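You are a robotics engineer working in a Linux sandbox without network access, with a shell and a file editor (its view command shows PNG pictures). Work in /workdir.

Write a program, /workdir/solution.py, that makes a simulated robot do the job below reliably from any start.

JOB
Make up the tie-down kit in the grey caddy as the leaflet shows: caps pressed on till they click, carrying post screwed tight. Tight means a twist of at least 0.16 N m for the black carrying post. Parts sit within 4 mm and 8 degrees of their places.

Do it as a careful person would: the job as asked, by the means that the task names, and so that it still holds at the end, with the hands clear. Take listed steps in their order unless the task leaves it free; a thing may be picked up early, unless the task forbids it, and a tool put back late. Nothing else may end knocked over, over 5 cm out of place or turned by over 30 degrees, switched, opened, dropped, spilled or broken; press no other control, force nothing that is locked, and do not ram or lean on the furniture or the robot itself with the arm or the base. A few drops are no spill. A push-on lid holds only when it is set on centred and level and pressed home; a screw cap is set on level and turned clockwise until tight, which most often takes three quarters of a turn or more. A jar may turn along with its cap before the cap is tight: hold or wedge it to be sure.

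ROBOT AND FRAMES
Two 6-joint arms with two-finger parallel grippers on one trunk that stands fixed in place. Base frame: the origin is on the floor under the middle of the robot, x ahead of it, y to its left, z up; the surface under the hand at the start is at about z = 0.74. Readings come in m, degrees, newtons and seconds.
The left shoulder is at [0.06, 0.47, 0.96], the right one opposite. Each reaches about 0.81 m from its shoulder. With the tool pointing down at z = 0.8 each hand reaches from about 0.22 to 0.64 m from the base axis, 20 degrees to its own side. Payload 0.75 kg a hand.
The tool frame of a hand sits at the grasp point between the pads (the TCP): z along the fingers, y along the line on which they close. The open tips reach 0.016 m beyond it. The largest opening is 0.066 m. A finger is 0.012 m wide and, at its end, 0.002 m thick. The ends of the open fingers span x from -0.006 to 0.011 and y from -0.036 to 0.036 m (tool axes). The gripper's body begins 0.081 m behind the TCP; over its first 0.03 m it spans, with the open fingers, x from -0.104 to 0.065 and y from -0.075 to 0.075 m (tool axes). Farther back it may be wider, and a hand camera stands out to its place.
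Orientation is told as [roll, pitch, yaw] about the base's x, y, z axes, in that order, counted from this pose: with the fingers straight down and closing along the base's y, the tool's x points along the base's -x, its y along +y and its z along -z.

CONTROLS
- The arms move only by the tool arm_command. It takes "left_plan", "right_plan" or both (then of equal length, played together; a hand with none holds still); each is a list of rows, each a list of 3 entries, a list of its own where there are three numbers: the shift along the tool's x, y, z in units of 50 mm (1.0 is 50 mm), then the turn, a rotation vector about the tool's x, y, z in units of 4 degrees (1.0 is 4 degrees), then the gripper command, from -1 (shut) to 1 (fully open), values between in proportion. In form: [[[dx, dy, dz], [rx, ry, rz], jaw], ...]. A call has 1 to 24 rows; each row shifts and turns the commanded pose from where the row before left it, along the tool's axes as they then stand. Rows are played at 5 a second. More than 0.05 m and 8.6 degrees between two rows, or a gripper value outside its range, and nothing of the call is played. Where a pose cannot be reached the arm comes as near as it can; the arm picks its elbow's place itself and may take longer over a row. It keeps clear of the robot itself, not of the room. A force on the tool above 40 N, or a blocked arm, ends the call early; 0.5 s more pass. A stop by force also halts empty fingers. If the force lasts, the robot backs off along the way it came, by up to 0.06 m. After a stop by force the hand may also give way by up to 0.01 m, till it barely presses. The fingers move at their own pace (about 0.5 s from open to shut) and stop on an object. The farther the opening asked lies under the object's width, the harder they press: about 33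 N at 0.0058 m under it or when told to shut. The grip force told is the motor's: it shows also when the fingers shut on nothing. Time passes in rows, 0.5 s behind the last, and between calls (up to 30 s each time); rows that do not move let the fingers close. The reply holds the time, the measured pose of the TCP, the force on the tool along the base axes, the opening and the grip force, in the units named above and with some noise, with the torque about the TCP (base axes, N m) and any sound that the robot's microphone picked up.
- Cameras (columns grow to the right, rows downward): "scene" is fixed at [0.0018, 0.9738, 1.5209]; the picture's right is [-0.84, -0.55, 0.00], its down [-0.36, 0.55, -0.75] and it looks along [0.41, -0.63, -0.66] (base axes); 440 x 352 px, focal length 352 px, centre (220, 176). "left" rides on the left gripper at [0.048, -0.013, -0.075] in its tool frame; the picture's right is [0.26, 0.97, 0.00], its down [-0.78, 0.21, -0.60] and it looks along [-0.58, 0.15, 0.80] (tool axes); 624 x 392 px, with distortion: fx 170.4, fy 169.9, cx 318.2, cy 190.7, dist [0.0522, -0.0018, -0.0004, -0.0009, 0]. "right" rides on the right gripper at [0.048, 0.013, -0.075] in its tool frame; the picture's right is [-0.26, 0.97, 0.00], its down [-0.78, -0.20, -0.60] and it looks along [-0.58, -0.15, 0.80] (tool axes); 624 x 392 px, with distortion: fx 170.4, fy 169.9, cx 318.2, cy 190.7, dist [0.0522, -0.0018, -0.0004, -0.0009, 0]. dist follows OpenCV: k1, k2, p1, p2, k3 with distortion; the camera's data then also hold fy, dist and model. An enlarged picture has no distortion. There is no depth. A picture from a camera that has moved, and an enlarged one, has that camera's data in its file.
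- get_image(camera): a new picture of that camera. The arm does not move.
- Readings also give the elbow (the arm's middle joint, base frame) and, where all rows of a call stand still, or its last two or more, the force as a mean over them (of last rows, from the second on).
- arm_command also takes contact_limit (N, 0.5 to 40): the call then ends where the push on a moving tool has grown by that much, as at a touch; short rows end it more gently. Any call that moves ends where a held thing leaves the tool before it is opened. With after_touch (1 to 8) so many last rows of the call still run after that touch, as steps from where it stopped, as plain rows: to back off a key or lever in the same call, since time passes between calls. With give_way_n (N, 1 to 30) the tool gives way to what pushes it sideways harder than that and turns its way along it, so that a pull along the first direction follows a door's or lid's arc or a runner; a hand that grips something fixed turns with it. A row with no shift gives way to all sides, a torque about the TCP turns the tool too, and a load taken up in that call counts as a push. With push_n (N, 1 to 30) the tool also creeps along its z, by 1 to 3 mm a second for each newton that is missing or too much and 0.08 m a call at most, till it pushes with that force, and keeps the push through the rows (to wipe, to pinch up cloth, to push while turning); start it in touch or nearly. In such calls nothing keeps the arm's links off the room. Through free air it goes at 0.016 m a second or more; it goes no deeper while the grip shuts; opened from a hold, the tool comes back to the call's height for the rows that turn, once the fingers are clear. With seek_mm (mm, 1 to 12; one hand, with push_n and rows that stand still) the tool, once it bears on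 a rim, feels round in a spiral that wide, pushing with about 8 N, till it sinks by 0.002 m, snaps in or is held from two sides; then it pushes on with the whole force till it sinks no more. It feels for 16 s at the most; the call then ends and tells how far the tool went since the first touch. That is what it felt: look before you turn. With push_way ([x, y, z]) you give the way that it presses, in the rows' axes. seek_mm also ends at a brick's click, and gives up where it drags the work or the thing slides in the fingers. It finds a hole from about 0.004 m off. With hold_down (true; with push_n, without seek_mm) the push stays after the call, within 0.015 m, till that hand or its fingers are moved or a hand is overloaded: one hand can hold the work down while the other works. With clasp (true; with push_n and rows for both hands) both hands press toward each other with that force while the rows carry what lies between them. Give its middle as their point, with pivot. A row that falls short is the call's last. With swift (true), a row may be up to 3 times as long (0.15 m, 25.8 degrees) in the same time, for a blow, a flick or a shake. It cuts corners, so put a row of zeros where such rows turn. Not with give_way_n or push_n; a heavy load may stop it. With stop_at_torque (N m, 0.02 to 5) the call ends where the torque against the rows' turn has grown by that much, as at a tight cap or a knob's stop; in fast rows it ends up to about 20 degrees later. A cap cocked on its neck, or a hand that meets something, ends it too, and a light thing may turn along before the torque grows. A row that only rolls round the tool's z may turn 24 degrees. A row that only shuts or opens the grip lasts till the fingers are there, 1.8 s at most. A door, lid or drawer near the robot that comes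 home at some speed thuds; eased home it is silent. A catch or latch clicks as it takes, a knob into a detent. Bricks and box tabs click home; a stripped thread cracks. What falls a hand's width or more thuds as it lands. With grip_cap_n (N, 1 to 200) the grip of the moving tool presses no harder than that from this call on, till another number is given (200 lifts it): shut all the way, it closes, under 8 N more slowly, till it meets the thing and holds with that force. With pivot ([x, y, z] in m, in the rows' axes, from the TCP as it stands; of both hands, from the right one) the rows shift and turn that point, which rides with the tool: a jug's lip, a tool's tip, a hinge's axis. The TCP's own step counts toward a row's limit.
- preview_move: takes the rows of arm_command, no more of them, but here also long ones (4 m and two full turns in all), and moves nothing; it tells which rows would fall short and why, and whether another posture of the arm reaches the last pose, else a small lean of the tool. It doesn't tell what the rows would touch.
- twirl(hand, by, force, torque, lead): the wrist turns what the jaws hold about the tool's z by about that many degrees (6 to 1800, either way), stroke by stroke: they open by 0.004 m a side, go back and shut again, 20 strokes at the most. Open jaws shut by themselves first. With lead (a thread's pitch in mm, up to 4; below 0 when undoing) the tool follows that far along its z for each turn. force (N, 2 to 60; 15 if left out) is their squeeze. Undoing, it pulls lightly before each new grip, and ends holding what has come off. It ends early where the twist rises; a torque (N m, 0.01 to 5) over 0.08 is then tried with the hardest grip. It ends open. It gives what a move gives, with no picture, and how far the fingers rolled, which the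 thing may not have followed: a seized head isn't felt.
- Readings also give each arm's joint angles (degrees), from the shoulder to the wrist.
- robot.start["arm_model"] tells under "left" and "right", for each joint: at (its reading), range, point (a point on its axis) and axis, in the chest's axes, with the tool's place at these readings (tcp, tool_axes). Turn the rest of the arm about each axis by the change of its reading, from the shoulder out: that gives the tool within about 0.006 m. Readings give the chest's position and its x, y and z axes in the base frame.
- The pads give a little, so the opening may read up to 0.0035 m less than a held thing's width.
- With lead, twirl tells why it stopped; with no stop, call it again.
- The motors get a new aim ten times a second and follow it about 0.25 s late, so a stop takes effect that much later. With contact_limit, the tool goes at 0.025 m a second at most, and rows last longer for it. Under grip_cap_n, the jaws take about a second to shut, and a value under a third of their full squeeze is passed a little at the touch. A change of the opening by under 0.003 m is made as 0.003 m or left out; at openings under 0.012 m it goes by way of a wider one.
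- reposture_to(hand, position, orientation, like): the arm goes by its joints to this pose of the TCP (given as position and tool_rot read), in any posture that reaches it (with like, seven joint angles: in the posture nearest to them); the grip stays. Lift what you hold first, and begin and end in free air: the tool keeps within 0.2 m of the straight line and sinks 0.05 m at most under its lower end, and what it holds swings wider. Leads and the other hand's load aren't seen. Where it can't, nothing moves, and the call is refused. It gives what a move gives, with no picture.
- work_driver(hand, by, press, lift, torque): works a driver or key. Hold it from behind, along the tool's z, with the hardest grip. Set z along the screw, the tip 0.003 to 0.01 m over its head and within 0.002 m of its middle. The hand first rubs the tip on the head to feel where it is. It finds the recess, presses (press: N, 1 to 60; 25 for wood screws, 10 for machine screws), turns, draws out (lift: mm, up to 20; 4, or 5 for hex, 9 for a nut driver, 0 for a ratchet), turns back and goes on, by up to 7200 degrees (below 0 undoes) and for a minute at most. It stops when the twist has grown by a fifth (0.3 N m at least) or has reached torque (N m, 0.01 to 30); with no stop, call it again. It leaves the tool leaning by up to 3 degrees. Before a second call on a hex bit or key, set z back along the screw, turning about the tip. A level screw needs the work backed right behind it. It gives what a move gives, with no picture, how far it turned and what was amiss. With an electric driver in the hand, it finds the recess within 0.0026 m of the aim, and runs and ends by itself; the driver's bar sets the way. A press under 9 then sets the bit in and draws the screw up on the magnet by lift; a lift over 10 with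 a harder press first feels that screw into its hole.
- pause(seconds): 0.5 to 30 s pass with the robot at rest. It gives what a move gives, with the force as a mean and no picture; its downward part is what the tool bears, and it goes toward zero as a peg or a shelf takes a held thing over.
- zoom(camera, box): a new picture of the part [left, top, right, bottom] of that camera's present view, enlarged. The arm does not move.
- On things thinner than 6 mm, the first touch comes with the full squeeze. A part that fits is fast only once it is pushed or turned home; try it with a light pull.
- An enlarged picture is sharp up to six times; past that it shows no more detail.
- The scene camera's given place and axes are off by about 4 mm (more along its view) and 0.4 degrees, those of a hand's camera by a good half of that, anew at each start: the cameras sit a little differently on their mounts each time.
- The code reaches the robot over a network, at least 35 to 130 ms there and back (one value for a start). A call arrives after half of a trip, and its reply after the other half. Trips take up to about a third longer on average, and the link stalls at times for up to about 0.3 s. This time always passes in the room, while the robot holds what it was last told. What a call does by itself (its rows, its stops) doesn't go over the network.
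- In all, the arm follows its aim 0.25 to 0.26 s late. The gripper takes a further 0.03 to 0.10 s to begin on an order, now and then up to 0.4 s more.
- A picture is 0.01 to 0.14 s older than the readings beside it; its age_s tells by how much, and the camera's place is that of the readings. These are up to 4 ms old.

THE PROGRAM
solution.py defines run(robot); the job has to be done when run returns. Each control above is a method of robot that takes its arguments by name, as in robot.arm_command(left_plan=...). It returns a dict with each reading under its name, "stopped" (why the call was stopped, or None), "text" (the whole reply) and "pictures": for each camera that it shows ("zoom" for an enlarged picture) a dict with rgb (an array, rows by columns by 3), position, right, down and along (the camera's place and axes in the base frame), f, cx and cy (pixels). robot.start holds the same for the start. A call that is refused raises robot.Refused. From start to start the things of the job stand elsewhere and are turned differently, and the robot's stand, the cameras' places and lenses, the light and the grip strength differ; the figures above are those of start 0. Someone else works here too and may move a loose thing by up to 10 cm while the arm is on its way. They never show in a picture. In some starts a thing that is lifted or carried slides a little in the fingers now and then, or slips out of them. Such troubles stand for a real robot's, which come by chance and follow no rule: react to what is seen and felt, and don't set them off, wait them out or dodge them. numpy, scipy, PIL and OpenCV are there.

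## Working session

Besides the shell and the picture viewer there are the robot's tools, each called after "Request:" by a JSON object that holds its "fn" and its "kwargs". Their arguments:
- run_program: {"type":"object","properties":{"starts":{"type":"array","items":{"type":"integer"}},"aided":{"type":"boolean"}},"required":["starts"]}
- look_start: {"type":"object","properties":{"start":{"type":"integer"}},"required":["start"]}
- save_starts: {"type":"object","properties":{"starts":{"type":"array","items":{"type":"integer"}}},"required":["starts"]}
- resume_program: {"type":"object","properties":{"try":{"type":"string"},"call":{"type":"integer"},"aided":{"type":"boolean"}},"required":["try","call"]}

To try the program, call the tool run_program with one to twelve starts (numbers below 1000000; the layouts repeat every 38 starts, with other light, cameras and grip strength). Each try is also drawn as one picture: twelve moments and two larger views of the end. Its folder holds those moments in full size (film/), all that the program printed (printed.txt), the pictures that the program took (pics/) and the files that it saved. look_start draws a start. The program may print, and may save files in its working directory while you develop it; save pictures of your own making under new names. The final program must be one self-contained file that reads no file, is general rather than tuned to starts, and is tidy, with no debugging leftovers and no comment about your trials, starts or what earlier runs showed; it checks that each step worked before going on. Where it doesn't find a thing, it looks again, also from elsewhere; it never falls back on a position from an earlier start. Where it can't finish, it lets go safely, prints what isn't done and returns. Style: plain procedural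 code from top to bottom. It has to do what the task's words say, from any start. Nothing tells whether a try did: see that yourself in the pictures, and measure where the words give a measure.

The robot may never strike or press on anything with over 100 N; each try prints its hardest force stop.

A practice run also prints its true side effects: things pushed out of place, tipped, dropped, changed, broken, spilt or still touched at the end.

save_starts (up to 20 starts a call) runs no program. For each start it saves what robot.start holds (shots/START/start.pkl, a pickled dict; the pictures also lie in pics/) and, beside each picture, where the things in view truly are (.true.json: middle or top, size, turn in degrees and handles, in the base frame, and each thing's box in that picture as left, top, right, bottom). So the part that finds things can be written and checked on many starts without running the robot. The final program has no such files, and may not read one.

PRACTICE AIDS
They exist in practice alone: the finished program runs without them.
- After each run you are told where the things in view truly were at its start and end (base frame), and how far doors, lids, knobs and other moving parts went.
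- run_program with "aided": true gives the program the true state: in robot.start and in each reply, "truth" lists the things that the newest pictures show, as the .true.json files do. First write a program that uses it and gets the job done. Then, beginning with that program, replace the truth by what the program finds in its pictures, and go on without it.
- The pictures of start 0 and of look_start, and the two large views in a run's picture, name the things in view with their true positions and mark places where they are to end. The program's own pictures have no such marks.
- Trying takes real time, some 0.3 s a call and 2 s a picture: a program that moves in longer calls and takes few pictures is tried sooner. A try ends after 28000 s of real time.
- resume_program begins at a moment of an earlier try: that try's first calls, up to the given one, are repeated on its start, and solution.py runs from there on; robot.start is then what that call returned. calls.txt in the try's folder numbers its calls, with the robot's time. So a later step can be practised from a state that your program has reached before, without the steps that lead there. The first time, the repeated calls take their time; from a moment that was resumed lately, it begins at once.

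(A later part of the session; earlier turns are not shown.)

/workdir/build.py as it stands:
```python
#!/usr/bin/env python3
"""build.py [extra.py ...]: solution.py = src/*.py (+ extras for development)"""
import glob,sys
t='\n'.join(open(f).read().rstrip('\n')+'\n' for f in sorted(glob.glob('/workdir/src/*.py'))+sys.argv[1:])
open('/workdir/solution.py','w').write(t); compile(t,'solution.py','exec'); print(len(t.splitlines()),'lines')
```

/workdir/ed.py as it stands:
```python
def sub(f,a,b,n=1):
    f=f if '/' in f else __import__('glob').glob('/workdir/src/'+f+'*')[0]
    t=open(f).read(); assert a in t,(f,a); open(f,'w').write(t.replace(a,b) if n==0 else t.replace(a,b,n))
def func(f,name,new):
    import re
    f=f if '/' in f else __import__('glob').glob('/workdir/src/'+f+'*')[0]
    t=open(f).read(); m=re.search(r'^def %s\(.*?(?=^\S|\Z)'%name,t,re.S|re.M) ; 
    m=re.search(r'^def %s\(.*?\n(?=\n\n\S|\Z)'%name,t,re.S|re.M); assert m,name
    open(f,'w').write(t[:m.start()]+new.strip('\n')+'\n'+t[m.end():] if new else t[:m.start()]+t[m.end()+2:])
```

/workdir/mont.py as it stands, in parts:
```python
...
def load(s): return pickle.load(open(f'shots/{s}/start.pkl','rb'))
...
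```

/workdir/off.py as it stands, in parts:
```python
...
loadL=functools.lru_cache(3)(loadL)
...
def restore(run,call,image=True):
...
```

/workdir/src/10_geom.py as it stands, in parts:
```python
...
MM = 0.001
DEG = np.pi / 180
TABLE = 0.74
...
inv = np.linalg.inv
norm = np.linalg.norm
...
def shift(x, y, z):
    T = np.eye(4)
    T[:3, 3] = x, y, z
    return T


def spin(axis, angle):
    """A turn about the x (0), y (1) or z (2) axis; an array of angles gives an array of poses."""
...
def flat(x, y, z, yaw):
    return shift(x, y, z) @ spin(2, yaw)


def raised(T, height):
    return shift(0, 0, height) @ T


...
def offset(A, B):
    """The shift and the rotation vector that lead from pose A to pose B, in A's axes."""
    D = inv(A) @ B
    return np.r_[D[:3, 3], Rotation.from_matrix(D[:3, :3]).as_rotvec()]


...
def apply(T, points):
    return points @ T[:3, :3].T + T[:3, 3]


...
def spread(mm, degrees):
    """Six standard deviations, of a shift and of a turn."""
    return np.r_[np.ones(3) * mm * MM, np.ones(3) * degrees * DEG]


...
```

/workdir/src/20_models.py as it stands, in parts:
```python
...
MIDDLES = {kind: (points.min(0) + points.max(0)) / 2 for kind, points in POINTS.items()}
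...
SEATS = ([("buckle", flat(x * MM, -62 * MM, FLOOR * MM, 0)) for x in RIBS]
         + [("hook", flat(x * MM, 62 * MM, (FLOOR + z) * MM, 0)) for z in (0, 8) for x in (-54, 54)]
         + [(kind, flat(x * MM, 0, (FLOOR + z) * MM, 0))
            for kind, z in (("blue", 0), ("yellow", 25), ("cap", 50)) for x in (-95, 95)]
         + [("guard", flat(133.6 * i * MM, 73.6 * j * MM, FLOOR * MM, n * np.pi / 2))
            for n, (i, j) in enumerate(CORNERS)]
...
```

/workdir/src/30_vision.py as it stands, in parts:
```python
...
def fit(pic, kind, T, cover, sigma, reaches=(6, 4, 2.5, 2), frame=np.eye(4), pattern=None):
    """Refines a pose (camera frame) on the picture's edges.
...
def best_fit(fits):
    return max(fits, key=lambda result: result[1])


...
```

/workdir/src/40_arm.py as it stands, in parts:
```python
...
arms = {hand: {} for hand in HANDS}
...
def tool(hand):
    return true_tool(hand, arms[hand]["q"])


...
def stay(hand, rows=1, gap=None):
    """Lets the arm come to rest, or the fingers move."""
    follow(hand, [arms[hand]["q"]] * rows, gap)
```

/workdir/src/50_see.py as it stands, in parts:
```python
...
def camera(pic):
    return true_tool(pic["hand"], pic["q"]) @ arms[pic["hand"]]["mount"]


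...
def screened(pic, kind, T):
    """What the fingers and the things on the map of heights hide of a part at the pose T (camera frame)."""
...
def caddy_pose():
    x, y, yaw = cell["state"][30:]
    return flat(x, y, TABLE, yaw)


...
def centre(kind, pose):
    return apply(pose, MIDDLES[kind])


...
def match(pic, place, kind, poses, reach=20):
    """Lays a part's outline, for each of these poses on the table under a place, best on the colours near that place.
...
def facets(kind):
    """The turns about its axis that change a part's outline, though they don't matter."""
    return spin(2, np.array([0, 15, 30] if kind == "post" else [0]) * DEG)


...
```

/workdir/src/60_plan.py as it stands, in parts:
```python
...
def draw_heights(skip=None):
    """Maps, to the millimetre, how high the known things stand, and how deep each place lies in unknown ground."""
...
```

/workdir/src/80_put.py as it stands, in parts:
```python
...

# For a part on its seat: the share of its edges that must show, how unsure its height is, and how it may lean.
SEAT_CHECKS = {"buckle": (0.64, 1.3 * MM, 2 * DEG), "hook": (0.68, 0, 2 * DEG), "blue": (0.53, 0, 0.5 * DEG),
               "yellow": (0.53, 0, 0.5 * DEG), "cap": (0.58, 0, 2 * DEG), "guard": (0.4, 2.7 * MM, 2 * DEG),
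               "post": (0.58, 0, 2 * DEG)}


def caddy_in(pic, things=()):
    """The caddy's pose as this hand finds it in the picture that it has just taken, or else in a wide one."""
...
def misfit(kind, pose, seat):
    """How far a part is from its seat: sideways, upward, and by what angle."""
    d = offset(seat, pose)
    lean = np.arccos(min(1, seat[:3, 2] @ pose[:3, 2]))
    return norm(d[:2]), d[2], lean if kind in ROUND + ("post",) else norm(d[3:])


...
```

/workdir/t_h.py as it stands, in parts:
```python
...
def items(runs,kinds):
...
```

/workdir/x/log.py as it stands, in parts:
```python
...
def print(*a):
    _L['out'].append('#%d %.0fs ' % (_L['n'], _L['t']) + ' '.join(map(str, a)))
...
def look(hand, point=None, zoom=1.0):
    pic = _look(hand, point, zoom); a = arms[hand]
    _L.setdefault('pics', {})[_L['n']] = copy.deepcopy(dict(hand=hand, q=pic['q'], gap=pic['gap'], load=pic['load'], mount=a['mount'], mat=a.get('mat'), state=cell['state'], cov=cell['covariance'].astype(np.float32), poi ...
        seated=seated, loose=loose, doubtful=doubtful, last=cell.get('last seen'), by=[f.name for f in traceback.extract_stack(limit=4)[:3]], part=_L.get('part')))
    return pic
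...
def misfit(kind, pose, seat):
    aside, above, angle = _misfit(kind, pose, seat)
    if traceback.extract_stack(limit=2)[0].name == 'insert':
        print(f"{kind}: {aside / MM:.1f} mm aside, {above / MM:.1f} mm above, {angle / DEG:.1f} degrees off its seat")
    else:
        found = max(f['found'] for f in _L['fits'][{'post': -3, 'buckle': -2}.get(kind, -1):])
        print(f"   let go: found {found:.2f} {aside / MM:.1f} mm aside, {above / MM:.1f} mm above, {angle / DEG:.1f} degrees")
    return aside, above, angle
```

```bash
cd /workdir && cat src/60_plan.py
```

```text
# ---------------------------------------------------------------- room for the hands, and the choice of grasps

PINCH = np.array([3, 0, 12]) * MM
TIP = np.array([[-4, 0, 16], [10, 0, 16]]) * MM
TILTS = (0, 10, 20, 28, 35, 42, 49, 56)
STEEP = TILTS[3:]
BLOCKED = 100.0


def grasps(x, y, z, toe, yaws, width, cost=0.0, tilts=TILTS, final=True):
    """Ways to pinch a point of a part, with the fingertips no lower than toe; the tool leans about the closing line.

    A grasp that isn't final only serves to bring the part to a better place on the table.
    """
    found = []
    for yaw in yaws:
        for tilt in sorted({sign * tilt for tilt in tilts for sign in (-1, 1)}):
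            G = flat(x * MM, y * MM, z * MM, yaw * DEG) @ spin(1, tilt * DEG) @ DOWN @ shift(*-PINCH)
            G = raised(G, max(0, toe * MM - apply(G, TIP)[:, 2].min()))
            play = 2.5 if width < 10 else 4.5
            found.append({"pose": G, "width": width * MM, "cost": cost, "final": final, "play": play * MM})
    return found


GRASPS = {
    "buckle": (grasps(0, 11, 7, 2.5, (90, -90), 34) + grasps(0, -5, 7, 2.5, (90, -90), 34, 1.0)
               + grasps(12, 0, 6, 2, (0, 180), 46, 2.0) + grasps(-12, 0, 6, 2, (0, 180), 46, 2.0)
               + grasps(0, 0, 7, 2.5, (65, 115, -65, -115), 38, 8.0, STEEP, False)),
    "hook": (grasps(-5, -4.2, 4, 0.7, (-28, 152), 8) + grasps(-11, -1, 4, 0.7, (-28, 152), 8, 0.1)
             + grasps(25.5, 0, 4, 0.7, (0, 180, 18, 198), 44, 1.2) + grasps(-34, 0, 4, 0.7, (15, 195, 45, 225), 28, 7.0)
             + [grasp for a in (-20, 10, 35) for grasp in grasps(25.5 + 18 * np.cos(a * DEG), 18 * np.sin(a * DEG), 4, 0.7,
                                                                 (a + 90, a - 90), 8.5, 3.0, STEEP, False)]),
    "blue": grasps(0, 0, 11, 5, (0,), 54),
    "yellow": grasps(0, 0, 11, 5, (0,), 54),
    "cap": grasps(0, 0, 7, 2.5, (0,), 30),
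    "guard": (grasps(-4, 19, 33, 26, (180,), 4) + grasps(19, -4, 33, 26, (-90,), 4)
              + grasps(-4, 19, 33, 26, (0,), 4, 1.2) + grasps(19, -4, 33, 26, (90,), 4, 1.2)
              + grasps(-4, 19, 33, 26, (155, 205, 25, -25), 6, 8.0, STEEP, False)
              + grasps(19, -4, 33, 26, (-65, -115, 65, 115), 6, 8.0, STEEP, False)),
    "post": (grasps(-3, 0, 87, 0, (0,), 39.5, 0.0, (0,))
             + grasps(0, 0, 90, 0, (0,), 39.5, 0.0, (20, 30, 38, 45, 52, 60, 75, 90, 105, 120, 135), False)),
    "caddy": [grasp for side in (-1, 1) for along in np.linspace(-1, 1, 9)
              for grasp in grasps(105 * along, 98 * side, 18, 11, (0, 180), 4, 0.0, TILTS[:5])
              + grasps(158 * side, 48 * along, 18, 11, (90, -90), 4, 0.0, TILTS[:5])],
}
TURNS = {kind: spin(2, np.arange(0, 360, 15 if kind in ROUND + ("post",) else 360) * DEG) for kind in GRASPS}


def lowest_tip(T):
    """Where the shut fingertips of a tool in this pose first touch a level top."""
    tips = apply(T, TIP)
    return tips[tips[:, 2] < tips[:, 2].min() + 1.5 * MM].mean(0)


def wide_gap(width):
    return np.minimum(OPEN, width + 13 * MM)


def easy_gap(width):
    return np.maximum(width + 5 * MM, 14 * MM)


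def hand_outline():
    """Points on the underside of a shut hand, in the tool frame, and which way each moves as the fingers open."""
    fingers = [(x, side * y, 16 - back, side)
               for back in (0, 4, 8, 13, 19, 26, 34, 43, 58, 84) for side in (-1, 1)
               for x in np.linspace(max(-22, -4 - 0.31 * back), min(27, 10 + 0.25 * back), 4)
               for y in (min(0.09 * back, 5), min(27, 2 + 0.43 * back))]
    body = [(x, y, z, 0)
            for x0, x1, half, z in ((-22, 22, 75, -81), (35, 65, 28, -74), (-104, -40, 36, -100), (-104, -104, 36, -150))
            for x in np.linspace(x0, x1, 5) for y in np.linspace(-half, half, half // 6)]
    points = np.unique(np.array(fingers + body), axis=0)
    return points[:, :3] * MM, points[:, 3:] * [0, 0.5, 0]


HAND_POINTS, OPENING = hand_outline()
BODY = HAND_POINTS[:, 2] < -0.05

# Balls round the hand and the wrist (x, y, z, radius), with the margin that the robot keeps to itself.
BALLS = np.array([(x, side * y, z, r) for side in (-1, 1) for x, y, z, r in (
    (2, 33, 10, 21), (0, 31, -29, 41), (0, 40, -85, 53), (60, 14, -88, 22),
    (-104, 17, -115, 25), (0, 10, -145, 50), (0, 0, -195, 52))]) * MM


def off_robot(poses):
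    """By how much a hand in each of these poses keeps clear of the arms' base plate and of their feet."""
    x, y, z = np.moveaxis(placed(poses, BALLS[:, :3]), -1, 0)
    plate = norm(np.maximum([x - 0.165, z - 0.83], 0), axis=0)
    feet = norm(np.maximum([x - 0.152, np.abs(np.abs(y) - 0.47) - 0.07, z - 0.92], 0), axis=0)
    return (np.minimum(plate, feet) - BALLS[:, 3]).min(-1)


def draw_heights(skip=None):
    """Maps, to the millimetre, how high the known things stand, and how deep each place lies in unknown ground."""
    caddy = caddy_pose()
    pieces = [(apply(pose, solid), 1) for kind, pose in [("caddy", caddy)] + in_caddy(caddy) for solid in SOLIDS[kind]]
    pieces += [(apply(part["pose"], POINTS[part["kind"]]), 7) for part in loose + doubtful if part is not skip]
    heights = np.kron(cell["bin"], np.full((4, 4), BIN_HEIGHT, np.float32))
    for points, margin in sorted(pieces, key=lambda piece: piece[0][:, 2].max()):
        hull = cv2.convexHull(np.round((points[:, :2] - ORIGIN) / MM)[:, ::-1].astype(np.int32))
        cv2.fillConvexPoly(heights, hull, points[:, 2].max() - TABLE)
        cv2.polylines(heights, [hull], True, points[:, 2].max() - TABLE, margin)
    heights[:168] = 0.09
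    cell["heights"] = heights
    cell["near"] = cv2.dilate(heights, cv2.getStructuringElement(cv2.MORPH_ELLIPSE, (9, 9)))
    cell["unknown"] = cv2.distanceTransform((~cell["bare"]).astype(np.uint8), cv2.DIST_L2, 3) * GRID
    unseen = np.kron(cell["unknown"] > 0.01, np.ones((4, 4), np.float32))
    cell["around"] = cv2.dilate(np.maximum(heights, 0.05 * unseen), np.ones((37, 37), np.uint8))


def height_at(name, points):
    index = np.clip(np.round((points[..., :2] - ORIGIN) / MM).astype(int), 0, [999, 1999])
    return cell[name][index[..., 0], index[..., 1]]


def overhang(X):
    """A cost for reaching over ground that was never seen bare; the robot's own side of the table is known."""
    depth = map_value("unknown", X) * (X[..., 0] > 0.24)
    slack = np.clip((X[..., 2] - TABLE - 0.07) * 0.3, 0, None) + 0.005
    return (np.clip(depth - slack, 0, None).max(-1) / 0.02) ** 1.5


def nearness(X):
    """A cost for a hand whose outline X comes near things; BLOCKED where it would touch them."""
    over = X[..., 2] - TABLE - BODY * 0.006
    return (BLOCKED * (over < height_at("heights", X) - 0.0005).any(-1)
            + np.minimum((over < height_at("near", X) - 0.003).sum(-1) * 0.2, 1.5)
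            + 0.5 * (over < height_at("around", X) + 0.005)[:, BODY].any(-1) + overhang(X))


def costs(hand, poses, gap):
    """How awkward it is to have the tool in each of these poses, with the fingers so far apart."""
    ok = (np.abs(poses[..., 2, 1]) < 0.12) & (poses[..., 2, 2] < -0.25)
    q = joints_for(hand, poses[ok])
    room = np.minimum(leeway(q), leeway(joints_for(hand, raised(poses[ok], 0.04))))
    ok[ok] = room > 0
    q, room, poses, gaps = q[room > 0], room[room > 0], poses[ok], np.broadcast_to(gap, ok.shape)[ok]
    near = [nearness(placed(poses[n:n + 300], HAND_POINTS + OPENING * gaps[n:n + 300, None, None]))
            for n in range(0, len(poses) + 1, 300)]
    clear = np.minimum(off_robot(poses), off_robot(lookout(poses)))
    result = np.full(ok.shape, BLOCKED)
    result[ok] = (np.concatenate(near) + (np.arccos(np.clip(-poses[:, 2, 2], -1, 1)) / (35 * DEG)) ** 2
                  + np.where(clear < 0, BLOCKED, np.clip(2 - clear / 0.008, 0, None))
                  + np.clip(1 - room / (20 * DEG), 0, 1) ** 2 * 1.5 + 0.05 * q[:, 5] ** 2)
    return result


def can_be_at(hand, T):
    """Whether the arm reaches a pose about, with the hand's body clear of the table, the things and the robot."""
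    body = apply(T, HAND_POINTS[BODY])
    clear = off_robot(T) > -3 * MM and (body[:, 2] - TABLE > height_at("heights", body) + 3 * MM).all()
    return clear and leeway(joints_for(hand, T)) > -2.5 * DEG


def lookout(tools):
    """Where a hand looks from before it grasps."""
    return raised(tools @ shift(0, 0, -0.03), 0.018)


def poised(hand, tools):
    """Whether the hand stands about at the lookout of each of these grasps."""
    D = inv(tool(hand)) @ lookout(tools)
    return (norm(D[..., :3, 3], axis=-1) < 0.025) & (np.trace(D, axis1=-2, axis2=-1) > 2 + 2 * np.cos(25 * DEG))


def grasp_costs(kind, poses, gap, detour=0.0):
    """The costs by pose of the part, hand, grasp and turn of a round part; detour is that of a hand that isn't poised."""
    held, width, cost = (np.array([[grasp[key]] for grasp in GRASPS[kind]]) for key in ("pose", "width", "cost"))
    tools = np.array(poses)[:, None, None] @ TURNS[kind] @ held
    return np.stack([costs(hand, tools, gap(width)) + cost / 2 + detour * ~poised(hand, tools) for hand in HANDS], 1)


def chosen(kind, cost):
    """The hand and the grasp for the least of the costs by hand, grasp and turn."""
    h, g, t = np.unravel_index(cost.argmin(), cost.shape)
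    return HANDS[h], dict(GRASPS[kind][g], pose=TURNS[kind][t] @ GRASPS[kind][g]["pose"])


def free_spots():
    """Bare places of the table where a part may be set down in between: in the reach of both hands, and of each alone."""
    taken = ~cell["bare"] | (cell["near"][::4, ::4] > 0)
    room = cv2.distanceTransform((~taken).astype(np.uint8), cv2.DIST_L2, 5) * GRID
    free, spots = (room > 0.052) & (PLACES[..., 0] < 0.62), []
    for near in [(0.3, 0.0)] * 9 + [(0.4, 0.45), (0.4, 0.2), (0.4, -0.25)] * 3:
        if free.any():
            worth = np.minimum(room, 0.085) - 0.15 * norm(PLACES - near, axis=2) + free
            spots.append(PLACES.reshape(-1, 2)[worth.argmax()])
            free &= norm(PLACES - spots[-1], axis=2) > 0.05 + 0.15 * abs(spots[-1][1])
    return spots


def best_stop(kind, holds, near):
    """Lays a part on the bare table as upright as may be, or else a guard at least with its ridge down.

    Each way to hold it is a cost, a hand and a grasp. Returns the best, with its whole cost and the pose on the table.
    """
    tilts = np.arange(-72, 73, 3) * DEG
    tools = spin(1, tilts) @ DOWN
    lowest, ways = placed(tools, HAND_POINTS)[..., 2].min(1), []
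    for cost, hand, grasp in holds:
        poses = tools @ inv(grasp["pose"])
        lean = lean_of(kind, poses) / DEG
        ridge_up = (kind == "guard") * np.clip(poses[:, 2, :2].sum(1) + 0.7, 0, None)
        guess = cost + np.where(lean < TIPPING[kind], lean / 8, 14 + lean / 10 + 7 * ridge_up)
        for n in np.flatnonzero(placed(poses, POINTS[kind])[..., 2].min(1) < lowest + 2 * MM):
            ways.append((guess[n] + (tilts[n] / (35 * DEG)) ** 2, guess[n], hand, grasp, poses[n]))
    turns = np.array([flat(x, y, TABLE, yaw) for x, y in free_spots() for yaw in np.arange(0, 360, 30) * DEG])
    best = (BLOCKED, HANDS[0], None, None)
    for _, cost, hand, grasp, pose in sorted(ways, key=lambda way: way[0])[:60 * bool(len(turns))]:
        stops = turns @ grounded(kind, pose)
        total = cost + costs(hand, raised(stops @ grasp["pose"], 2 * MM), easy_gap(grasp["width"]))
        total += 3 * norm(stops[:, :2, 3] - near[:2], axis=1)
        if total.min() < best[0]:
            best = (total.min(), hand, grasp, stops[total.argmin()])
    return best


def plan_rescue(part, detour):
    """As plan, for a part that lies tipped, in the caddy or far off: it is pinched across any line that is about level."""
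    kind, pose = part["kind"], part["pose"]
    slides = np.array([(0, 0, 0)] + [(-10, 0, -5), (10, 0, -5)] * (kind == "guard")) * MM
    lines = [(apply(G, PINCH + slide), G[:3, 1], grasp["width"], grasp["cost"] + slide.any()) for grasp in GRASPS[kind]
             if grasp["pose"][2, 2] < -0.999 for G in TURNS[kind][:12] @ grasp["pose"] for slide in slides]
    if kind != "post":
        lines.append((np.r_[lines[0][0][:2], MIDDLES[kind][2]], np.eye(3)[2], 2 * MIDDLES[kind][2], 2.0))
    floor, found = FLOOR * over_caddy(centre(kind, pose), -0.005), []
    for point, way, width, cost in lines:
        x, y, z = apply(raised(pose, -TABLE), point) / MM
        way = pose[:3, :3] @ way
        for skew in (0, -15, 15, -30, 30) * int(abs(way[2]) < 0.55):
            yaw, span = np.arctan2(way[1], way[0]) / DEG + skew, width / MM + 3 + 10 * abs(way[2]) + abs(skew) / 10
            found += grasps(x, y, z - 1, floor + 0.7, (yaw - 90, yaw + 90), span,
                            cost + 6 * abs(way[2]) + abs(skew) / 4, TILTS + (63,))
    tools = raised(np.array([grasp["pose"] for grasp in found]).reshape(-1, 4, 4), TABLE)
    gaps = wide_gap(np.array([grasp["width"] for grasp in found]))
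    holds = [(cost + grasp["cost"], hand, dict(grasp, pose=inv(pose) @ T, play=0.03)) for hand in HANDS
             for cost, grasp, T in zip(costs(hand, tools, gaps) + detour * ~poised(hand, tools), found, tools)
             if cost < BLOCKED]
    return best_stop(kind, sorted(holds, key=lambda hold: hold[0])[:300], pose[:3, 3])


def plan_drag(part, detour):
    """As plan, for a flat part that is too far off or under the plate's lip: the shut fingertips press on it and drag it."""
    kind, pose = part["kind"], part["pose"]
    tops = np.vstack([solid.mean(0) + (solid - solid.mean(0)) * (kind != "hook") * 0.72 for solid in SOLIDS[kind]])
    tops = tops[np.unique(np.round(tops[:, :2] / 0.01), axis=0, return_index=True)[1]]
    spots = apply(pose, tops * [1, 1, 0] + MIDDLES[kind] * [0, 0, 2])
    leans = [grasp["pose"] for grasp in grasps(0, 0, 0, 0, range(0, 360, 15), 0, 0.0, (20, 35, 49, 56, 60))]
    tools = np.array([shift(*spot - lowest_tip(T)) @ T for spot in spots for T in leans])
    cost = np.array([costs(hand, tools, 0.0) + detour * ~poised(hand, tools) for hand in HANDS])
    h, n = np.unravel_index(cost.argmin(), cost.shape)
    ways = np.array([shift(*way) for mm in (30, 55) for way in ring(0, 0, 0, mm, 16)])
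    bumps = (height_at("heights", placed(ways @ pose, POINTS[kind])) > 0).mean(1)
    after = costs(HANDS[h], ways @ tools[n], 0.0) + 200 * bumps + grasp_costs(kind, ways @ pose, wide_gap).min((1, 2, 3)) / 2
    return cost.min() + 8, HANDS[h], {"pose": inv(pose) @ tools[n], "width": 0.0}, ways[after.argmin()] @ pose


def plan(part, seat, detour=0.0):
    """The next leg of a part's way to its seat: the cost of the whole way, the hand, the tool's pose on the part
    and the part's pose on the table at the end of this leg (None where it goes straight to its seat)."""
    kind = part["kind"]
    draw_heights(skip=part)
    if part["stray"]:
        return plan_rescue(part, detour)
    at_part = grasp_costs(kind, [part["pose"]], wide_gap, detour)[0]
    at_seat = grasp_costs(kind, [caddy_pose() @ seat], easy_gap)[0].min(-1)
    at_seat[:, [not grasp["final"] for grasp in GRASPS[kind]]] = BLOCKED
    onward, stop = at_seat, None
    if (at_part.min(-1) + at_seat).min() > 3:
        yaws = np.arange(0, 360, 360 if kind in ROUND else 20) * DEG
        stops = [flat(x, y, TABLE, yaw) @ rest for x, y in free_spots() for rest in RESTS[kind]
                 for yaw in (yaws[:1] if kind == "post" and rest[2, 2] > 0.9 else yaws)]
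        if stops:
            there = grasp_costs(kind, stops, wide_gap).min(-1)
            via = np.full_like(at_seat, BLOCKED)
            for _ in range(2):
                ways = there + (there + np.minimum(at_seat, via)).min((1, 2), keepdims=True) + 2.5
                via = ways.min(0)
            if (at_part.min(-1) + via).min() < (at_part.min(-1) + at_seat).min():
                onward, stop = via, ways.argmin(0)
    total = at_part + onward[..., None]
    if at_seat.min() >= BLOCKED:
        raise Trouble(f"the {kind}'s seat is out of reach")
    if total.min() >= BLOCKED:
        rescue, under_lip = plan_rescue(part, detour), centre(kind, part["pose"])[0] < LIP + 0.04
        return rescue if kind in ("guard", "post") or rescue[0] < BLOCKED and not under_lip else plan_drag(part, detour)
    return total.min(), *chosen(kind, total), None if stop is None else stops[stop.flat[total.min(-1).argmin()]]
```

```bash
cd /workdir && cat src/30_vision.py | sed -n 60,177p; cat vf.py
```

```text
def outline(pic, solids, T, step):
    """Points on the outline of the solids as the camera sees them, and their outward normals."""
    points, normals, hulls = [], [], []
    for solid in solids:
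        X = apply(T, solid)
        u = pixels(pic, X)
        a = cv2.convexHull(u.astype(np.float32), returnPoints=False)[:, 0]
        b = np.roll(a, -1)
        length = norm(u[b] - u[a], axis=1) + 1e-9
        n = (u[b] - u[a])[:, ::-1] * [1, -1] / length[:, None]
        hulls.append((n, (n * u[a]).sum(1)))
        way = np.r_[0, np.cumsum(length)]
        at = np.arange(step / 2, min(way[-1], 4000), step)
        e = np.searchsorted(way, at) - 1
        t = (at - way[e]) / length[e]
        t = t * X[a[e], 2] / (t * X[a[e], 2] + (1 - t) * X[b[e], 2])
        points.append(solid[a[e]] + (solid[b[e]] - solid[a[e]]) * t[:, None])
        normals.append(n[e])
    points, normals = np.vstack(points), np.vstack(normals)
    beside = pixels(pic, apply(T, points)) + 1.5 * normals
    free = np.all([(beside @ n.T - c).max(1) > 0 for n, c in hulls], 0)
    return points[free], normals[free]


def edges(pic, pattern, T, cover):
    """The edge points of a pattern that are in plain view: model points, pixels and normals."""
    solids, marked = pattern
    sight = inv(T)[:3, 3] - marked[0]
    points, ways, _ = marked[:, (sight * marked[2]).sum(1) > 0.2 * norm(sight, axis=1)]
    n = (pixels(pic, apply(T, points + ways * 1e-4)) - pixels(pic, apply(T, points)))[:, ::-1] * [-1, 1]
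    n /= norm(n, axis=1)[:, None] + 1e-12
    if solids:
        points, n = map(np.vstack, zip((points, n), outline(pic, solids, T, 3.0)))
    u = pixels(pic, apply(T, points))
    rows, columns = cover.shape
    ok = (u > 3).all(1) & (u < [columns - 4, rows - 4]).all(1) & (apply(T, points)[:, 2] > 0.02)
    ok[ok] = cover[tuple(np.round(u[ok, ::-1]).astype(int).T)] == 0
    return points[ok], u[ok], n[ok]


def edge_peaks(pic, kind, u, n, reach):
    """Along each normal, the offsets that were tried and how much each looks like this kind's edge."""
    s = np.arange(-reach - 2, reach + 2.01, 0.5)
    colour = sample(pic["smooth"], u[:, None] + n[:, None] * s[:, None])
    slope = norm(colour[:, 2:] - colour[:, :-2], axis=2)
    before, here, after = slope[:, 2:-4], slope[:, 3:-3], slope[:, 4:-2]
    level = tone(pic, kind, colour)
    contrast = np.clip(as_edge(kind, level[:, 1:-7] - level[:, 7:-1]), 0, 1)
    peak = (here >= before) & (here > after) & (contrast > 0.2)
    between = 0.25 * (after - before) / np.maximum(2 * here - before - after, 1e-6)
    return s[4:-4] + np.clip(between, -0.25, 0.25), contrast * peak * np.minimum(here / 12, 1)


def fit(pic, kind, T, cover, sigma, reaches=(6, 4, 2.5, 2), frame=np.eye(4), pattern=None):
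    """Refines a pose (camera frame) on the picture's edges.

    sigma says how far the pose may stray, along and about the axes of frame (model frame).
    Returns the pose, the share of the visible edge that was found, and the information matrix.
    """
    start, bias = T, 0.0
    prior = np.zeros((7, 7))
    prior[:6, :6] = adjoint(inv(frame)) / sigma[:, None]
    prior[6, 6] = 1 / 0.3
    for reach in reaches:
        points, u, n = edges(pic, pattern or PATTERNS[kind], T, cover)
        if len(points) < 15:
            return T, 0.0, np.zeros((6, 6))
        s, strength = edge_peaks(pic, kind, u, n, reach)
        pull = 0.3 * min(1, np.sqrt(150 / len(points))) * 2 / max(reach, 2) / 0.3
        for width in reach * np.array([0.7, 0.5, 0.35, 0.3]):
            X = apply(T, points)
            miss = s - ((pixels(pic, X) - u) * n).sum(1)[:, None] - bias
            share = strength * np.exp(-0.5 * (miss / width) ** 2)
            weight = share.sum(1) / (share.sum(1) + 0.25) * strength.max(1)
            error = (share * miss).sum(1) / (share.sum(1) + 1e-9)
            g = np.c_[n, -(n * X[:, :2]).sum(1) / X[:, 2]] * (pic["f"] / X[:, 2:]) @ T[:3, :3]
            J = np.c_[g, np.cross(points, g), np.ones(len(g))]
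            info = J.T @ (J * (weight * pull ** 2)[:, None])
            strayed = np.r_[offset(start, T), bias]
            d = np.linalg.solve(info + prior.T @ prior, J.T @ (error * weight) * pull ** 2 - prior.T @ prior @ strayed)
            T, bias = T @ nudge(d[:6]), bias + d[6]
    found = np.minimum(1, 2 * (strength * (np.abs(miss) < 1)).max(1)).mean()
    return T, found, info[:6, :6]


def best_fit(fits):
    return max(fits, key=lambda result: result[1])


def grid(step, *spans):
    """Shifts on a grid; each span is a direction with the least and the most way along it."""
    ways = np.meshgrid(*[np.arange(least, most + step / 2, step) for _, least, most in spans])
    return sum(way.reshape(-1, 1) * span[0] for way, span in zip(ways, spans))


def scan(pic, kind, poses, shifts, cover, blur):
    """Gives each pose the shift (camera frame) that lays its edges best on the picture's; returns them, the best first."""
    level = cv2.GaussianBlur(tone(pic, kind, pic["smooth"]), (0, 0), blur) * blur
    slopes = np.dstack(np.gradient(level)[::-1]) * (cover == 0)[..., None]
    slopes = cv2.copyMakeBorder(slopes.astype(np.float32), 1, 1, 1, 1, cv2.BORDER_CONSTANT)
    results = []
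    for T in poses:
        points, _, n = edges(pic, PATTERNS[kind], T, blank(pic))
        some = slice(None, None, len(n) // 200 + 1)
        scores = np.zeros(1)
        if len(n):
            u = pixels(pic, apply(T, points[some]) + shifts[:, None])
            drops = -(sample(slopes, u + 1) * n[some]).sum(2)
            scores = np.clip(as_edge(kind, drops), -0.15, 0.22).sum(1) / (len(n[some]) + 10)
        results.append((scores.max(), shift(*shifts[scores.argmax()]) @ T))
    return [T for _, T in sorted(results, key=lambda result: -result[0])]


def rays(pic, u):
    """The lines of sight through pixels, in the camera's frame."""
    xy = (u + 0.5 - [pic["cx"], pic["cy"]]) / pic["f"]
    return np.concatenate([xy, np.ones(xy.shape[:-1] + (1,))], -1)

# verify end states from the tool's printed truth (runs/*/L.pkl 'final' or a pasted line): vf.py PREFIX..
exec(open('off.py').read())
import glob,re,collections
np.set_printoptions(precision=1,suppress=True,linewidth=200)
def check(things):
    cad=[t for t in things if 'caddy' in t[0]][0]; out=[]
    parts=[([v for k,v in NAME.items() if k in t[0]][0],np.array(t[1]),t[2]) for t in things if 'caddy' not in t[0] and any(k in t[0] for k in NAME)]
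    best=None
    for dy in np.arange(-.5,.51,.1):
        C=flat(*cad[1][:2],TABLE,(cad[2]+dy)*DEG); r=[]
        for kind,c,yaw in parts:
            x=apply(inv(C),c); s=min([s for k,s in SEATS if k==kind],key=lambda s:norm(centre(kind,s)-x))
            a=0 if kind in ROUND+('post',) else wrap((yaw-cad[2]-dy+180*(kind=='guard'))*DEG-np.arctan2(s[1,0],s[0,0]))/DEG
            r.append((kind,s[:3,:3].T@(x-centre(kind,s))/MM,a))
        v=sum(min(norm(d[:2]),5)**2 for _,d,_ in r)
        if best is None or v<best[0]: best=v,r
    return best[1]
if __name__=='__main__':
  S=collections.defaultdict(list)
  for pre in sys.argv[1:]:
    for d in sorted(glob.glob('runs/'+pre+'*')):
        L=loadL(os.path.basename(d)); T=[(t['name'],t['centre'],t['yaw']) for t in L['final']]
        if L['nseated']<18 or not any('caddy' in t[0] for t in T): continue
        r=check(T)
        for k,dd,a in r: S[k].append(np.r_[dd,a])
        print(d[5:],len(r),'worst %.1f mm %.0f deg'%(max(norm(dd) for _,dd,_ in r),max(abs(a) for *_,a in r)),end=' | ')
  print()
  for k,v in S.items(): v=np.array(v); print(k,len(v),'median',np.median(v,0),'mean',np.clip(v,-5,5).mean(0),'5%',np.percentile(v,5,0),'95%',np.percentile(v,95,0))
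```

```bash
cd /workdir && cat > t97.py <<'E'
# buckle on_seat: several hypotheses
exec(open('off.py').read())
np.set_printoptions(precision=2,suppress=True,linewidth=200)
heel=shift(0,-23*MM,0)
H={'seat':np.eye(4),'back':shift(0,-10*MM,0),'bar':shift(0,-7*MM,0)@heel@spin(0,15*DEG)@inv(heel),'lever':shift(0,7*MM,0)@heel@spin(0,17*DEG)@inv(heel)}
R=[]
for pre in sys.argv[1:]:
  for d in sorted(glob.glob('runs/'+pre+'*')):
    run=os.path.basename(d); L=loadL(run); k=0
    for c,P in L['pics'].items():
        if P['by'][-1]!='on_seat' or len(P['seated'])>3 or k>9: continue
        k+=1; pic=restore(run,c); seat=SEATS[len(seated)][1]; draw_heights()
        F=[f for f in L['fits'] if f['call']==c and f['kind']=='caddy']
        if not F: continue
        caddy=camera(pic)@F[-1]['T']; tr=None
        TT=[t for n,_,r in L['calls'][c-1:c] for t in r.get('truth') or []]
        cad=[t for t in TT if 'caddy' in t['name']]
        if cad:
            C=flat(*cad[0]['centre'][:2],TABLE,cad[0]['yaw']*DEG)
            B=[(apply(inv(C@seat),np.array(t['centre']))-MIDDLES['buckle'])/MM for t in TT if 'buckle' in t['name']]
            B=[b for b in B if norm(b)<25]
            tr=B[0] if B else None
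        row=[]
        for name,D in H.items():
            S=inv(camera(pic))@caddy@seat; T0=S@D
            sg=np.r_[2*MM,2*MM,2*MM,2*DEG,2*DEG,4*DEG]; re=(10,6,4,2.5,2)
            T,f,_=fit(pic,'buckle',T0,screened(pic,'buckle',T0),sg,re)
            T2,f2,_=fit(pic,'lever',T0,screened(pic,'lever',T0),sg/[1,1,5,4,4,1],re)
            T3=T@shift(0,offset(T,T2)[1],0)
            f3=fit(pic,'buckle top',T3,screened(pic,'buckle top',T3),spread(.7,.5),(3,2))[1]
            a,z,an=misfit('buckle',T3,S)
            row.append([f,f2,f3,a/MM,z/MM,an/DEG,offset(S,T)[1]/MM,offset(S,T2)[1]/MM])
        R.append((run+':%d'%c,tr,np.array(row)))
pickle.dump(R,open('/tmp/h_%s.pkl'%sys.argv[1],'wb'))
E
(ulimit -v 3000000; timeout 550 python3 t97.py 038 037 & timeout 550 python3 t97.py 036 035; wait); cat > t98.py <<'E'
import pickle,numpy as np,glob
np.set_printoptions(precision=2,suppress=True,linewidth=200)
R=sum([pickle.load(open(f,'rb')) for f in glob.glob('/tmp/h_*.pkl')],[])
print(len(R))
X=np.array([r[2] for r in R])
s=X[:,:,0]+X[:,:,1]
d=s[:,0]-s[:,1:].max(1); print(np.percentile(d,[0,2,5,10,25,50,100]))
for r,dd in zip(R,d):
    bad=r[1] is not None and np.linalg.norm(r[1])>4
    if dd<0.02 or bad: print(r[0],'BAD'*int(bad),r[1],'%.2f'%dd); print(r[2]) if bad or dd<-.1 else 0
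E
python3 t98.py
```

```text
170
[-0.33 -0.13 -0.    0.09  0.2   0.31  0.63]
038_start239:164 BAD [ 2. -8.  7.] -0.33
[[  0.64   0.5    0.     4.73   4.71   4.5   -2.57   4.68]
 [  0.55   0.62   0.    10.25   1.62   2.49  -9.25 -10.  ]
 [  0.84   0.64   0.02   8.15   5.05  19.36  -7.41  -8.12]
 [  0.74   0.67   0.01   2.16   7.46  18.19  -0.58   1.72]]
038_start239:185 BAD [ 2. -8.  7.] -0.07
[[  0.88   0.77   0.     3.76   3.84   4.91  -4.24   2.4 ]
 [  0.76   0.74   0.     7.29   3.02   4.6  -12.5   -6.54]
 [  0.95   0.77   0.     6.3    5.3   16.37  -4.82  -6.27]
 [  0.62   0.66   0.     3.65   6.91  16.92   3.99   3.23]]
038_start239:187 BAD [ 2. -8.  7.] -0.13
[[  0.9    0.69   0.     3.73   3.84   5.49  -4.23   2.42]
 [  0.75   0.71   0.     7.31   2.92   4.65 -12.42  -6.55]
 [  0.94   0.78   0.01   6.3    5.26  16.22  -4.82  -6.27]
 [  0.62   0.6    0.     3.65   6.89  16.87   3.63   3.22]]
037_start224:215  None -0.04
037_start225:251  None -0.13
[[  0.03   0.04   0.     1.95  -0.32   2.21  -1.21   1.45]
 [  0.07   0.     0.    10.28  -3.43   3.65 -10.25 -10.  ]
 [  0.2    0.     0.     8.01   6.5   14.69  -5.96  -7.78]
 [  0.05   0.04   0.     4.44   5.28  17.15   4.57   3.29]]
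037_start229:157  [-0.89  0.21  0.  ] -0.12
[[ 0.67  0.63  0.    2.44 -1.42  1.21  0.65  2.31]
 [ 0.48  0.18  0.   10.06 -4.58  1.27 -8.78 -9.99]
 [ 0.61  0.28  0.    6.8   0.74 11.73 -3.81 -7.81]
 [ 0.48  0.94  0.    6.25 -0.68 16.19  7.75  4.22]]
036_start217:174  None -0.12
[[  0.84   0.59   0.     0.78  -0.72   0.5   -2.28   0.58]
 [  0.67   0.35   0.    13.02  -0.94   1.5  -10.44 -12.99]
 [  0.8    0.33   0.     9.35  -1.11   8.76  -4.01 -10.34]
 [  0.68   0.88   0.     3.96   0.9   10.94   4.82   2.91]]
036_start218:159  [-0.96  1.61  0.  ] -0.00
036_start222:198  [-1.  0.  0.] 0.00
035_start211:278  [ 0.62 -0.22  0.  ] -0.16
[[  0.71   0.77   0.     2.11   0.     1.49  -1.05   2.02]
 [  0.78   0.29   0.    10.33  -1.7    2.26  -6.26 -10.26]
 [  0.44   0.45   0.     6.27   2.84  15.24  -8.29  -7.18]
 [  0.67   0.97   0.     5.     5.01  15.1    1.44   4.47]]
035_start213:209  [0. 1. 0.] -0.00
```

```bash
cd /workdir && cat > t98.py <<'E'
import pickle,numpy as np,glob
np.set_printoptions(precision=2,suppress=True,linewidth=200)
R=sum([pickle.load(open(f,'rb')) for f in glob.glob('/tmp/h_*.pkl')],[])
X=np.array([r[2] for r in R]); s=X[:,:,0]+X[:,:,1]
bad=np.array([r[1] is not None and np.linalg.norm(r[1])>4 for r in R]); ok=~bad&(s[:,0]>1)
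for j in (1,2,3):
    print(j,'sum',np.sort((s[:,0]-s[:,j])[ok])[:8],(s[:,0]-s[:,j])[bad]); d=X[:,0,0]-X[:,j,0]; print('   bars',np.sort(d[ok])[:8],d[bad])
print(np.sort(X[ok,0,4])[-8:],np.sort(X[ok,0,4])[:4],np.sort(X[ok,0,5])[-8:],np.sort(X[ok,0,3])[-8:])
d=abs(X[:,0,6]-X[:,0,7]); print(np.sort(d[ok])[-12:],d[bad])
print(np.sort(X[ok,0,6])[:12])
E
python3 t98.py; python3 - <<'E'
import glob,re,numpy as np
np.set_printoptions(precision=2,suppress=True,linewidth=200)
R={}
for d in sorted(glob.glob('/workdir/runs/03[678]_*')):
    kind=None
    for l in open(d+'/out.txt'):
        m=re.match(r'#(\d+) \d+s (\w+): ([\d.]+) mm aside, ([-\d.]+) mm above, ([\d.]+)',l)
        if m: kind=m[2]
        m=re.match(r'#(\d+) \d+s\s+let go: found ([\d.]+) ([\d.]+) mm aside, ([-\d.]+) mm above, ([\d.]+)',l)
        if m: R.setdefault(kind,[]).append([float(x) for x in m.groups()[1:]])
for k,v in R.items(): print(k,len(v),np.percentile(v,[0,2,50,98,100],axis=0).T.tolist())
E
```

```text
1 sum [0.1  0.22 0.23 0.24 0.26 0.27 0.29 0.29] [-0.02  0.15  0.13]
   bars [-0.07  0.01  0.01  0.01  0.02  0.02  0.04  0.06] [0.1  0.13 0.15]
2 sum [0.26 0.27 0.3  0.31 0.35 0.36 0.4  0.4 ] [-0.33 -0.07 -0.13]
   bars [-0.02  0.02  0.02  0.04  0.04  0.04  0.04  0.05] [-0.2  -0.07 -0.04]
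3 sum [-0.16 -0.12 -0.12 -0.04 -0.   -0.    0.    0.03] [-0.26  0.37  0.36]
   bars [-0.02  0.03  0.05  0.05  0.07  0.07  0.07  0.07] [-0.09  0.26  0.28]
[-0.16 -0.16 -0.14  0.    0.06  0.11  0.2   0.21] [-4.6  -3.86 -3.13 -3.13] [2.51 2.58 2.65 2.85 2.86 3.3  3.52 4.02] [2.35 2.43 2.44 2.71 2.82 3.01 3.03 3.5 ]
[3.24 3.35 3.54 3.59 3.61 3.62 4.21 4.5  4.94 5.31 5.48 7.34] [7.25 6.64 6.65]
[-5.72 -4.45 -4.34 -4.33 -4.17 -3.84 -3.8  -3.37 -3.29 -3.06 -3.03 -3.01]
buckle 126 [[0.02, 0.635, 0.88, 1.0, 1.0], [0.2, 0.3, 1.3, 3.6, 4.7], [-4.1, -2.6, -1.0, 2.05, 4.7], [0.2, 0.3, 1.0, 4.25, 5.5]]
hook 122 [[0.69, 0.7684, 0.9, 0.97, 0.98], [0.1, 0.2, 0.75, 1.5579999999999998, 1.8], [-0.5, -0.4, 1.0, 1.9, 2.4], [0.2, 0.242, 1.05, 2.558, 2.8]]
blue 62 [[0.58, 0.6066, 0.78, 0.9756, 1.0], [0.1, 0.2, 0.9, 1.7, 2.7], [-0.3, -0.278, 0.5, 1.3120000000000003, 3.3], [0.0, 0.0, 0.2, 8.258000000000006, 10.8]]
yellow 60 [[0.59, 0.6018, 0.85, 0.9481999999999999, 0.97], [0.1, 0.2, 0.8, 1.3, 1.3], [-0.2, -0.2, 0.4, 0.9, 1.0], [0.0, 0.1, 0.3, 1.1, 1.1]]
cap 121 [[0.75, 0.768, 0.87, 0.9459999999999998, 0.97], [0.0, 0.1, 0.4, 1.1199999999999988, 1.3], [0.2, 0.3, 1.9, 3.7599999999999993, 4.1], [0.0, 0.1, 0.4, 0.9, 1.1]]
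guard 120 [[0.51, 0.6176, 0.91, 0.99, 0.99], [0.1, 0.1, 0.8, 2.3100000000000023, 3.2], [-5.2, -4.3100000000000005, -2.3, 0.24800000000000183, 2.0], [0.2, 0.3, 0.95, 3.2240000000000006, 3.6]]
post 34 [[0.6, 0.6132, 0.82, 0.9201999999999999, 0.94], [0.2, 0.266, 0.75, 1.7039999999999977, 2.1], [-1.3, -0.706, 1.0, 6.959999999999985, 9.6], [0.0, 0.0, 0.2, 0.6339999999999996, 0.7]]
```

```bash
cd /workdir && cp -r src src_bak12 && cat x/res.py resume.json ed.py && cat > e.py <<'E'
from ed import *
sub('80','''# For a part on its seat: the share of its edges that must show, how unsure its height is, and how it may lean.
SEAT_CHECKS = {"buckle": (0.64, 1.3 * MM, 2 * DEG), "hook": (0.68, 0, 2 * DEG), "blue": (0.53, 0, 0.5 * DEG),
               "yellow": (0.53, 0, 0.5 * DEG), "cap": (0.58, 0, 2 * DEG), "guard": (0.4, 2.7 * MM, 2 * DEG),
               "post": (0.58, 0, 2 * DEG)}
''','''# For a part on its seat: the share of its edges that must show, how low and how high it may seem (mm), how it may lean.
SEAT_CHECKS = {"buckle": (0.62, -5, 2.2, 2), "hook": (0.68, -3.3, 3.4, 2), "blue": (0.53, -3.3, 3.4, 0.5),
               "yellow": (0.53, -3.3, 3.4, 0.5), "cap": (0.58, -3.3, 3.4, 2), "guard": (0.4, -6, 5, 2),
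               "post": (0.58, -3.3, 3.4, 2)}

# A buckle may lie round its rib, behind it, or with its cross-bar on top of it.
BUCKLE_LIES = np.array([np.eye(4), shift(0, -10 * MM, 0), shift(0, -8 * MM, 6 * MM) @ spin(0, 15 * DEG)])
''')
func('80','on_seat','''def fit_placed(pic, kind, start, sigma):
    """Fits a part in the caddy. A rib looks like a buckle's cross-bar, so a buckle is placed lengthwise by its lever."""
    reaches = 10, 6, 4, 2.5, 2
    T, found, _ = fit(pic, kind, start, screened(pic, kind, start), sigma, reaches)
    if kind != "buckle":
        return T, found
    lever, share, _ = fit(pic, "lever", start, screened(pic, "lever", start), sigma / [1, 1, 5, 4, 4, 1], reaches)
    return T @ shift(0, offset(T, lever)[1], 0), (found + share) / 2


def on_seat(hand, kind, seat, proud=0.0):
    """The pose of a part that has been let go, if it is on its seat or stands no more than proud above; else None."""
    stay(hand, 2, max(arms[hand]["asked"], 0.05))
    place = centre(kind, caddy_pose() @ seat)
    pic = look(hand, place, np.clip(norm(place - (tool(hand) @ arms[hand]["mount"])[:3, 3]) / 0.085, 1.7, 3))
    caddy = caddy_in(pic, [(kind, caddy_pose() @ seat)])
    starts = inv(camera(pic)) @ raised(caddy @ seat, proud / 2) @ (BUCKLE_LIES if kind == "buckle" else facets(kind))
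    enough, lowest, highest, tilt = SEAT_CHECKS[kind]
    sigma = np.r_[2 * MM, 2 * MM, 2 * MM + proud / 3, tilt * DEG, tilt * DEG, 4 * DEG]
    T, found = best_fit(fit_placed(pic, kind, start, sigma) for start in starts)
    aside, above, angle = misfit(kind, camera(pic) @ T, caddy @ seat)
    down = lowest * MM < above < highest * MM + proud and angle < 7.5 * DEG + 10 * proud
    return camera(pic) @ T if found > enough and aside < 4.4 * MM and down else None
''')
E
PYTHONPATH=. python3 e.py && sed -i "s/{'post': -3, 'buckle': -2}/{'post': -3, 'buckle': -6}/" x/log.py && python3 lint.py
```

```text
import json
def trial(robot):
    t = robot.start['t']
    for run_, call, mode in json.load(open('/workdir/resume.json')):
        L = pickle.load(open(f'/workdir/runs/{run_}/L.pkl', 'rb'))
        if abs([c[2]['t'] for c in L['calls'][:call] if 't' in c[2]][-1] - t) < 0.3: break
    else: raise RuntimeError('no match %s' % t)
    s = dict(robot.pause(seconds=0.5)); s['pictures'] = {h: robot.get_image(camera=h)['pictures'][h] for h in HANDS}
    robot.start = s
    global move
    _m = move; move = lambda *a, **k: None
    begin(robot); move = _m
    P = L['pics'][max(c for c in L['pics'] if c <= call)]
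    cell['state'][:] = P['state']; cell.update(covariance=P['cov'].astype(float), bare=L['bare'].copy(), table=L['table'], bin=L['bin'])
    cell['was bare'] = L['bare'].copy(); cell['last seen'] = P['last'] if P['last'] is not None else caddy_pose()
    for h in HANDS:
        last = [p for p in L['pics'].values() if p['hand'] == h][-1]
        arms[h].update(mat=last['mat'], mount=last['mount'], calibrated=True, asked=arms[h]['gap'], parked=h != P['hand'])
    arms[P['hand']]['load'] = P['load']
    if P['load']: arms[P['hand']]['asked'] = 0.0
    loose[:] = P['loose']; doubtful[:] = P.get('doubtful', []); seated[:] = P['seated']
    if mode == 'seated': seated.append(SEATS[len(seated)])
    del L
    for kind, pose in [("caddy", caddy_pose())] + [(part["kind"], part["pose"]) for part in loose]: clear_ground(kind, pose)
    draw_heights()
    if mode == 'recover':
        cell.update({'handled': True, 'at seat': False})
        try: recover(*SEATS[len(seated)])
        except Trouble as e: print(e)
    for kind, seat in SEATS[len(seated):][:globals().get('STEPS', 19)]:
        if not fit_in(kind, seat): break
    withdraw(); print('done', len(seated))
[["031_start93",933,"recover"],["031_start105",710,"seated"]]
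def sub(f,a,b,n=1):
    f=f if '/' in f else __import__('glob').glob('/workdir/src/'+f+'*')[0]
    t=open(f).read(); assert a in t,(f,a); open(f,'w').write(t.replace(a,b) if n==0 else t.replace(a,b,n))
def func(f,name,new):
    import re
    f=f if '/' in f else __import__('glob').glob('/workdir/src/'+f+'*')[0]
    t=open(f).read(); m=re.search(r'^def %s\(.*?(?=^\S|\Z)'%name,t,re.S|re.M) ; 
    m=re.search(r'^def %s\(.*?\n(?=\n\n\S|\Z)'%name,t,re.S|re.M); assert m,name
    open(f,'w').write(t[:m.start()]+new.strip('\n')+'\n'+t[m.end():] if new else t[:m.start()]+t[m.end()+2:])
unused top []
no doc ['fit', 'plan', 'survey', 'look_at_load', 'run', 'misfit']
```

```bash
cd /workdir && ls x; echo '[["038_start239",164,"recover"]]' > resume.json; echo 'STEPS = 2' > x/two.py; python3 build.py x/log.py x/res.py x/two.py; ls runs | tail -3
```

```text
drop.py
flip.py
keep.py
lag.py
leaf.py
log.py
near.py
res.py
t1.py
t2.py
2352 lines
038_start240
038_start241
038_start242
```

Request:
{"fn": "resume_program", "kwargs": {"try": "038_start239", "call": 164, "aided": true}}

```text
start 239: the program ran to its end; ended at 430 s after 109 calls; force stops 0; side effects: none; picture: runs/039_start239/film.png
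truly, at the start (base frame, m): grey strap caddy middle [0.428, 0.258, 0.775], turned -90.0 degrees; black corner guard middle [0.295, 0.675, 0.762], turned 112.0 degrees; blue strap coil middle [0.518, 0.477, 0.752], turned 104.0 degrees; red strap hook middle [0.337, -0.13, 0.744], turned -22.0 degrees; cam buckle middle [0.281, -0.213, 0.747], turned 14.0 degrees; black corner guard middle [0.269, 0.358, 0.762], turned 37.0 degrees; blue strap coil middle [0.443, 0.754, 0.752], turned 116.0 degrees; red strap hook middle [0.243, 0.04, 0.744], turned -155.0 degrees; cam buckle middle [0.374, -0.018, 0.747], turned -178.0 degrees; black corner guard middle [0.446, 0.66, 0.762], turned -130.0 degrees; yellow strap coil middle [0.412, 0.516, 0.752], turned -136.0 degrees; red strap hook middle [0.543, -0.019, 0.744], turned -123.0 degrees; cam buckle middle [0.373, -0.281, 0.747], turned -103.0 degrees; black corner guard middle [0.598, 0.6, 0.762], turned -43.0 degrees; yellow strap coil middle [0.507, 0.572, 0.752], turned -63.0 degrees; red strap hook middle [0.532, -0.209, 0.744], turned 67.0 degrees
truly, at the end (base frame, m): grey strap caddy middle [0.428, 0.258, 0.775], turned -90.0 degrees; black corner guard middle [0.295, 0.675, 0.762], turned 112.0 degrees; blue strap coil middle [0.518, 0.477, 0.752], turned 104.0 degrees; red strap hook middle [0.337, -0.13, 0.744], turned -22.0 degrees; cam buckle middle [0.367, 0.283, 0.755], turned -90.0 degrees; black corner guard middle [0.269, 0.358, 0.762], turned 37.0 degrees; blue strap coil middle [0.443, 0.754, 0.752], turned 116.0 degrees; red strap hook middle [0.243, 0.04, 0.744], turned -155.0 degrees; cam buckle middle [0.366, 0.335, 0.755], turned -89.0 degrees; black corner guard middle [0.446,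 0.66, 0.762], turned -130.0 degrees; yellow strap coil middle [0.412, 0.516, 0.752], turned -136.0 degrees; red strap hook middle [0.543, -0.019, 0.744], turned -123.0 degrees; cam buckle middle [0.373, -0.281, 0.747], turned -103.0 degrees; black corner guard middle [0.598, 0.6, 0.762], turned -43.0 degrees; yellow strap coil middle [0.507, 0.572, 0.752], turned -63.0 degrees; red strap hook middle [0.532, -0.209, 0.744], turned 67.0 degrees
seated 2 real s 181 #109 430s done 2
```

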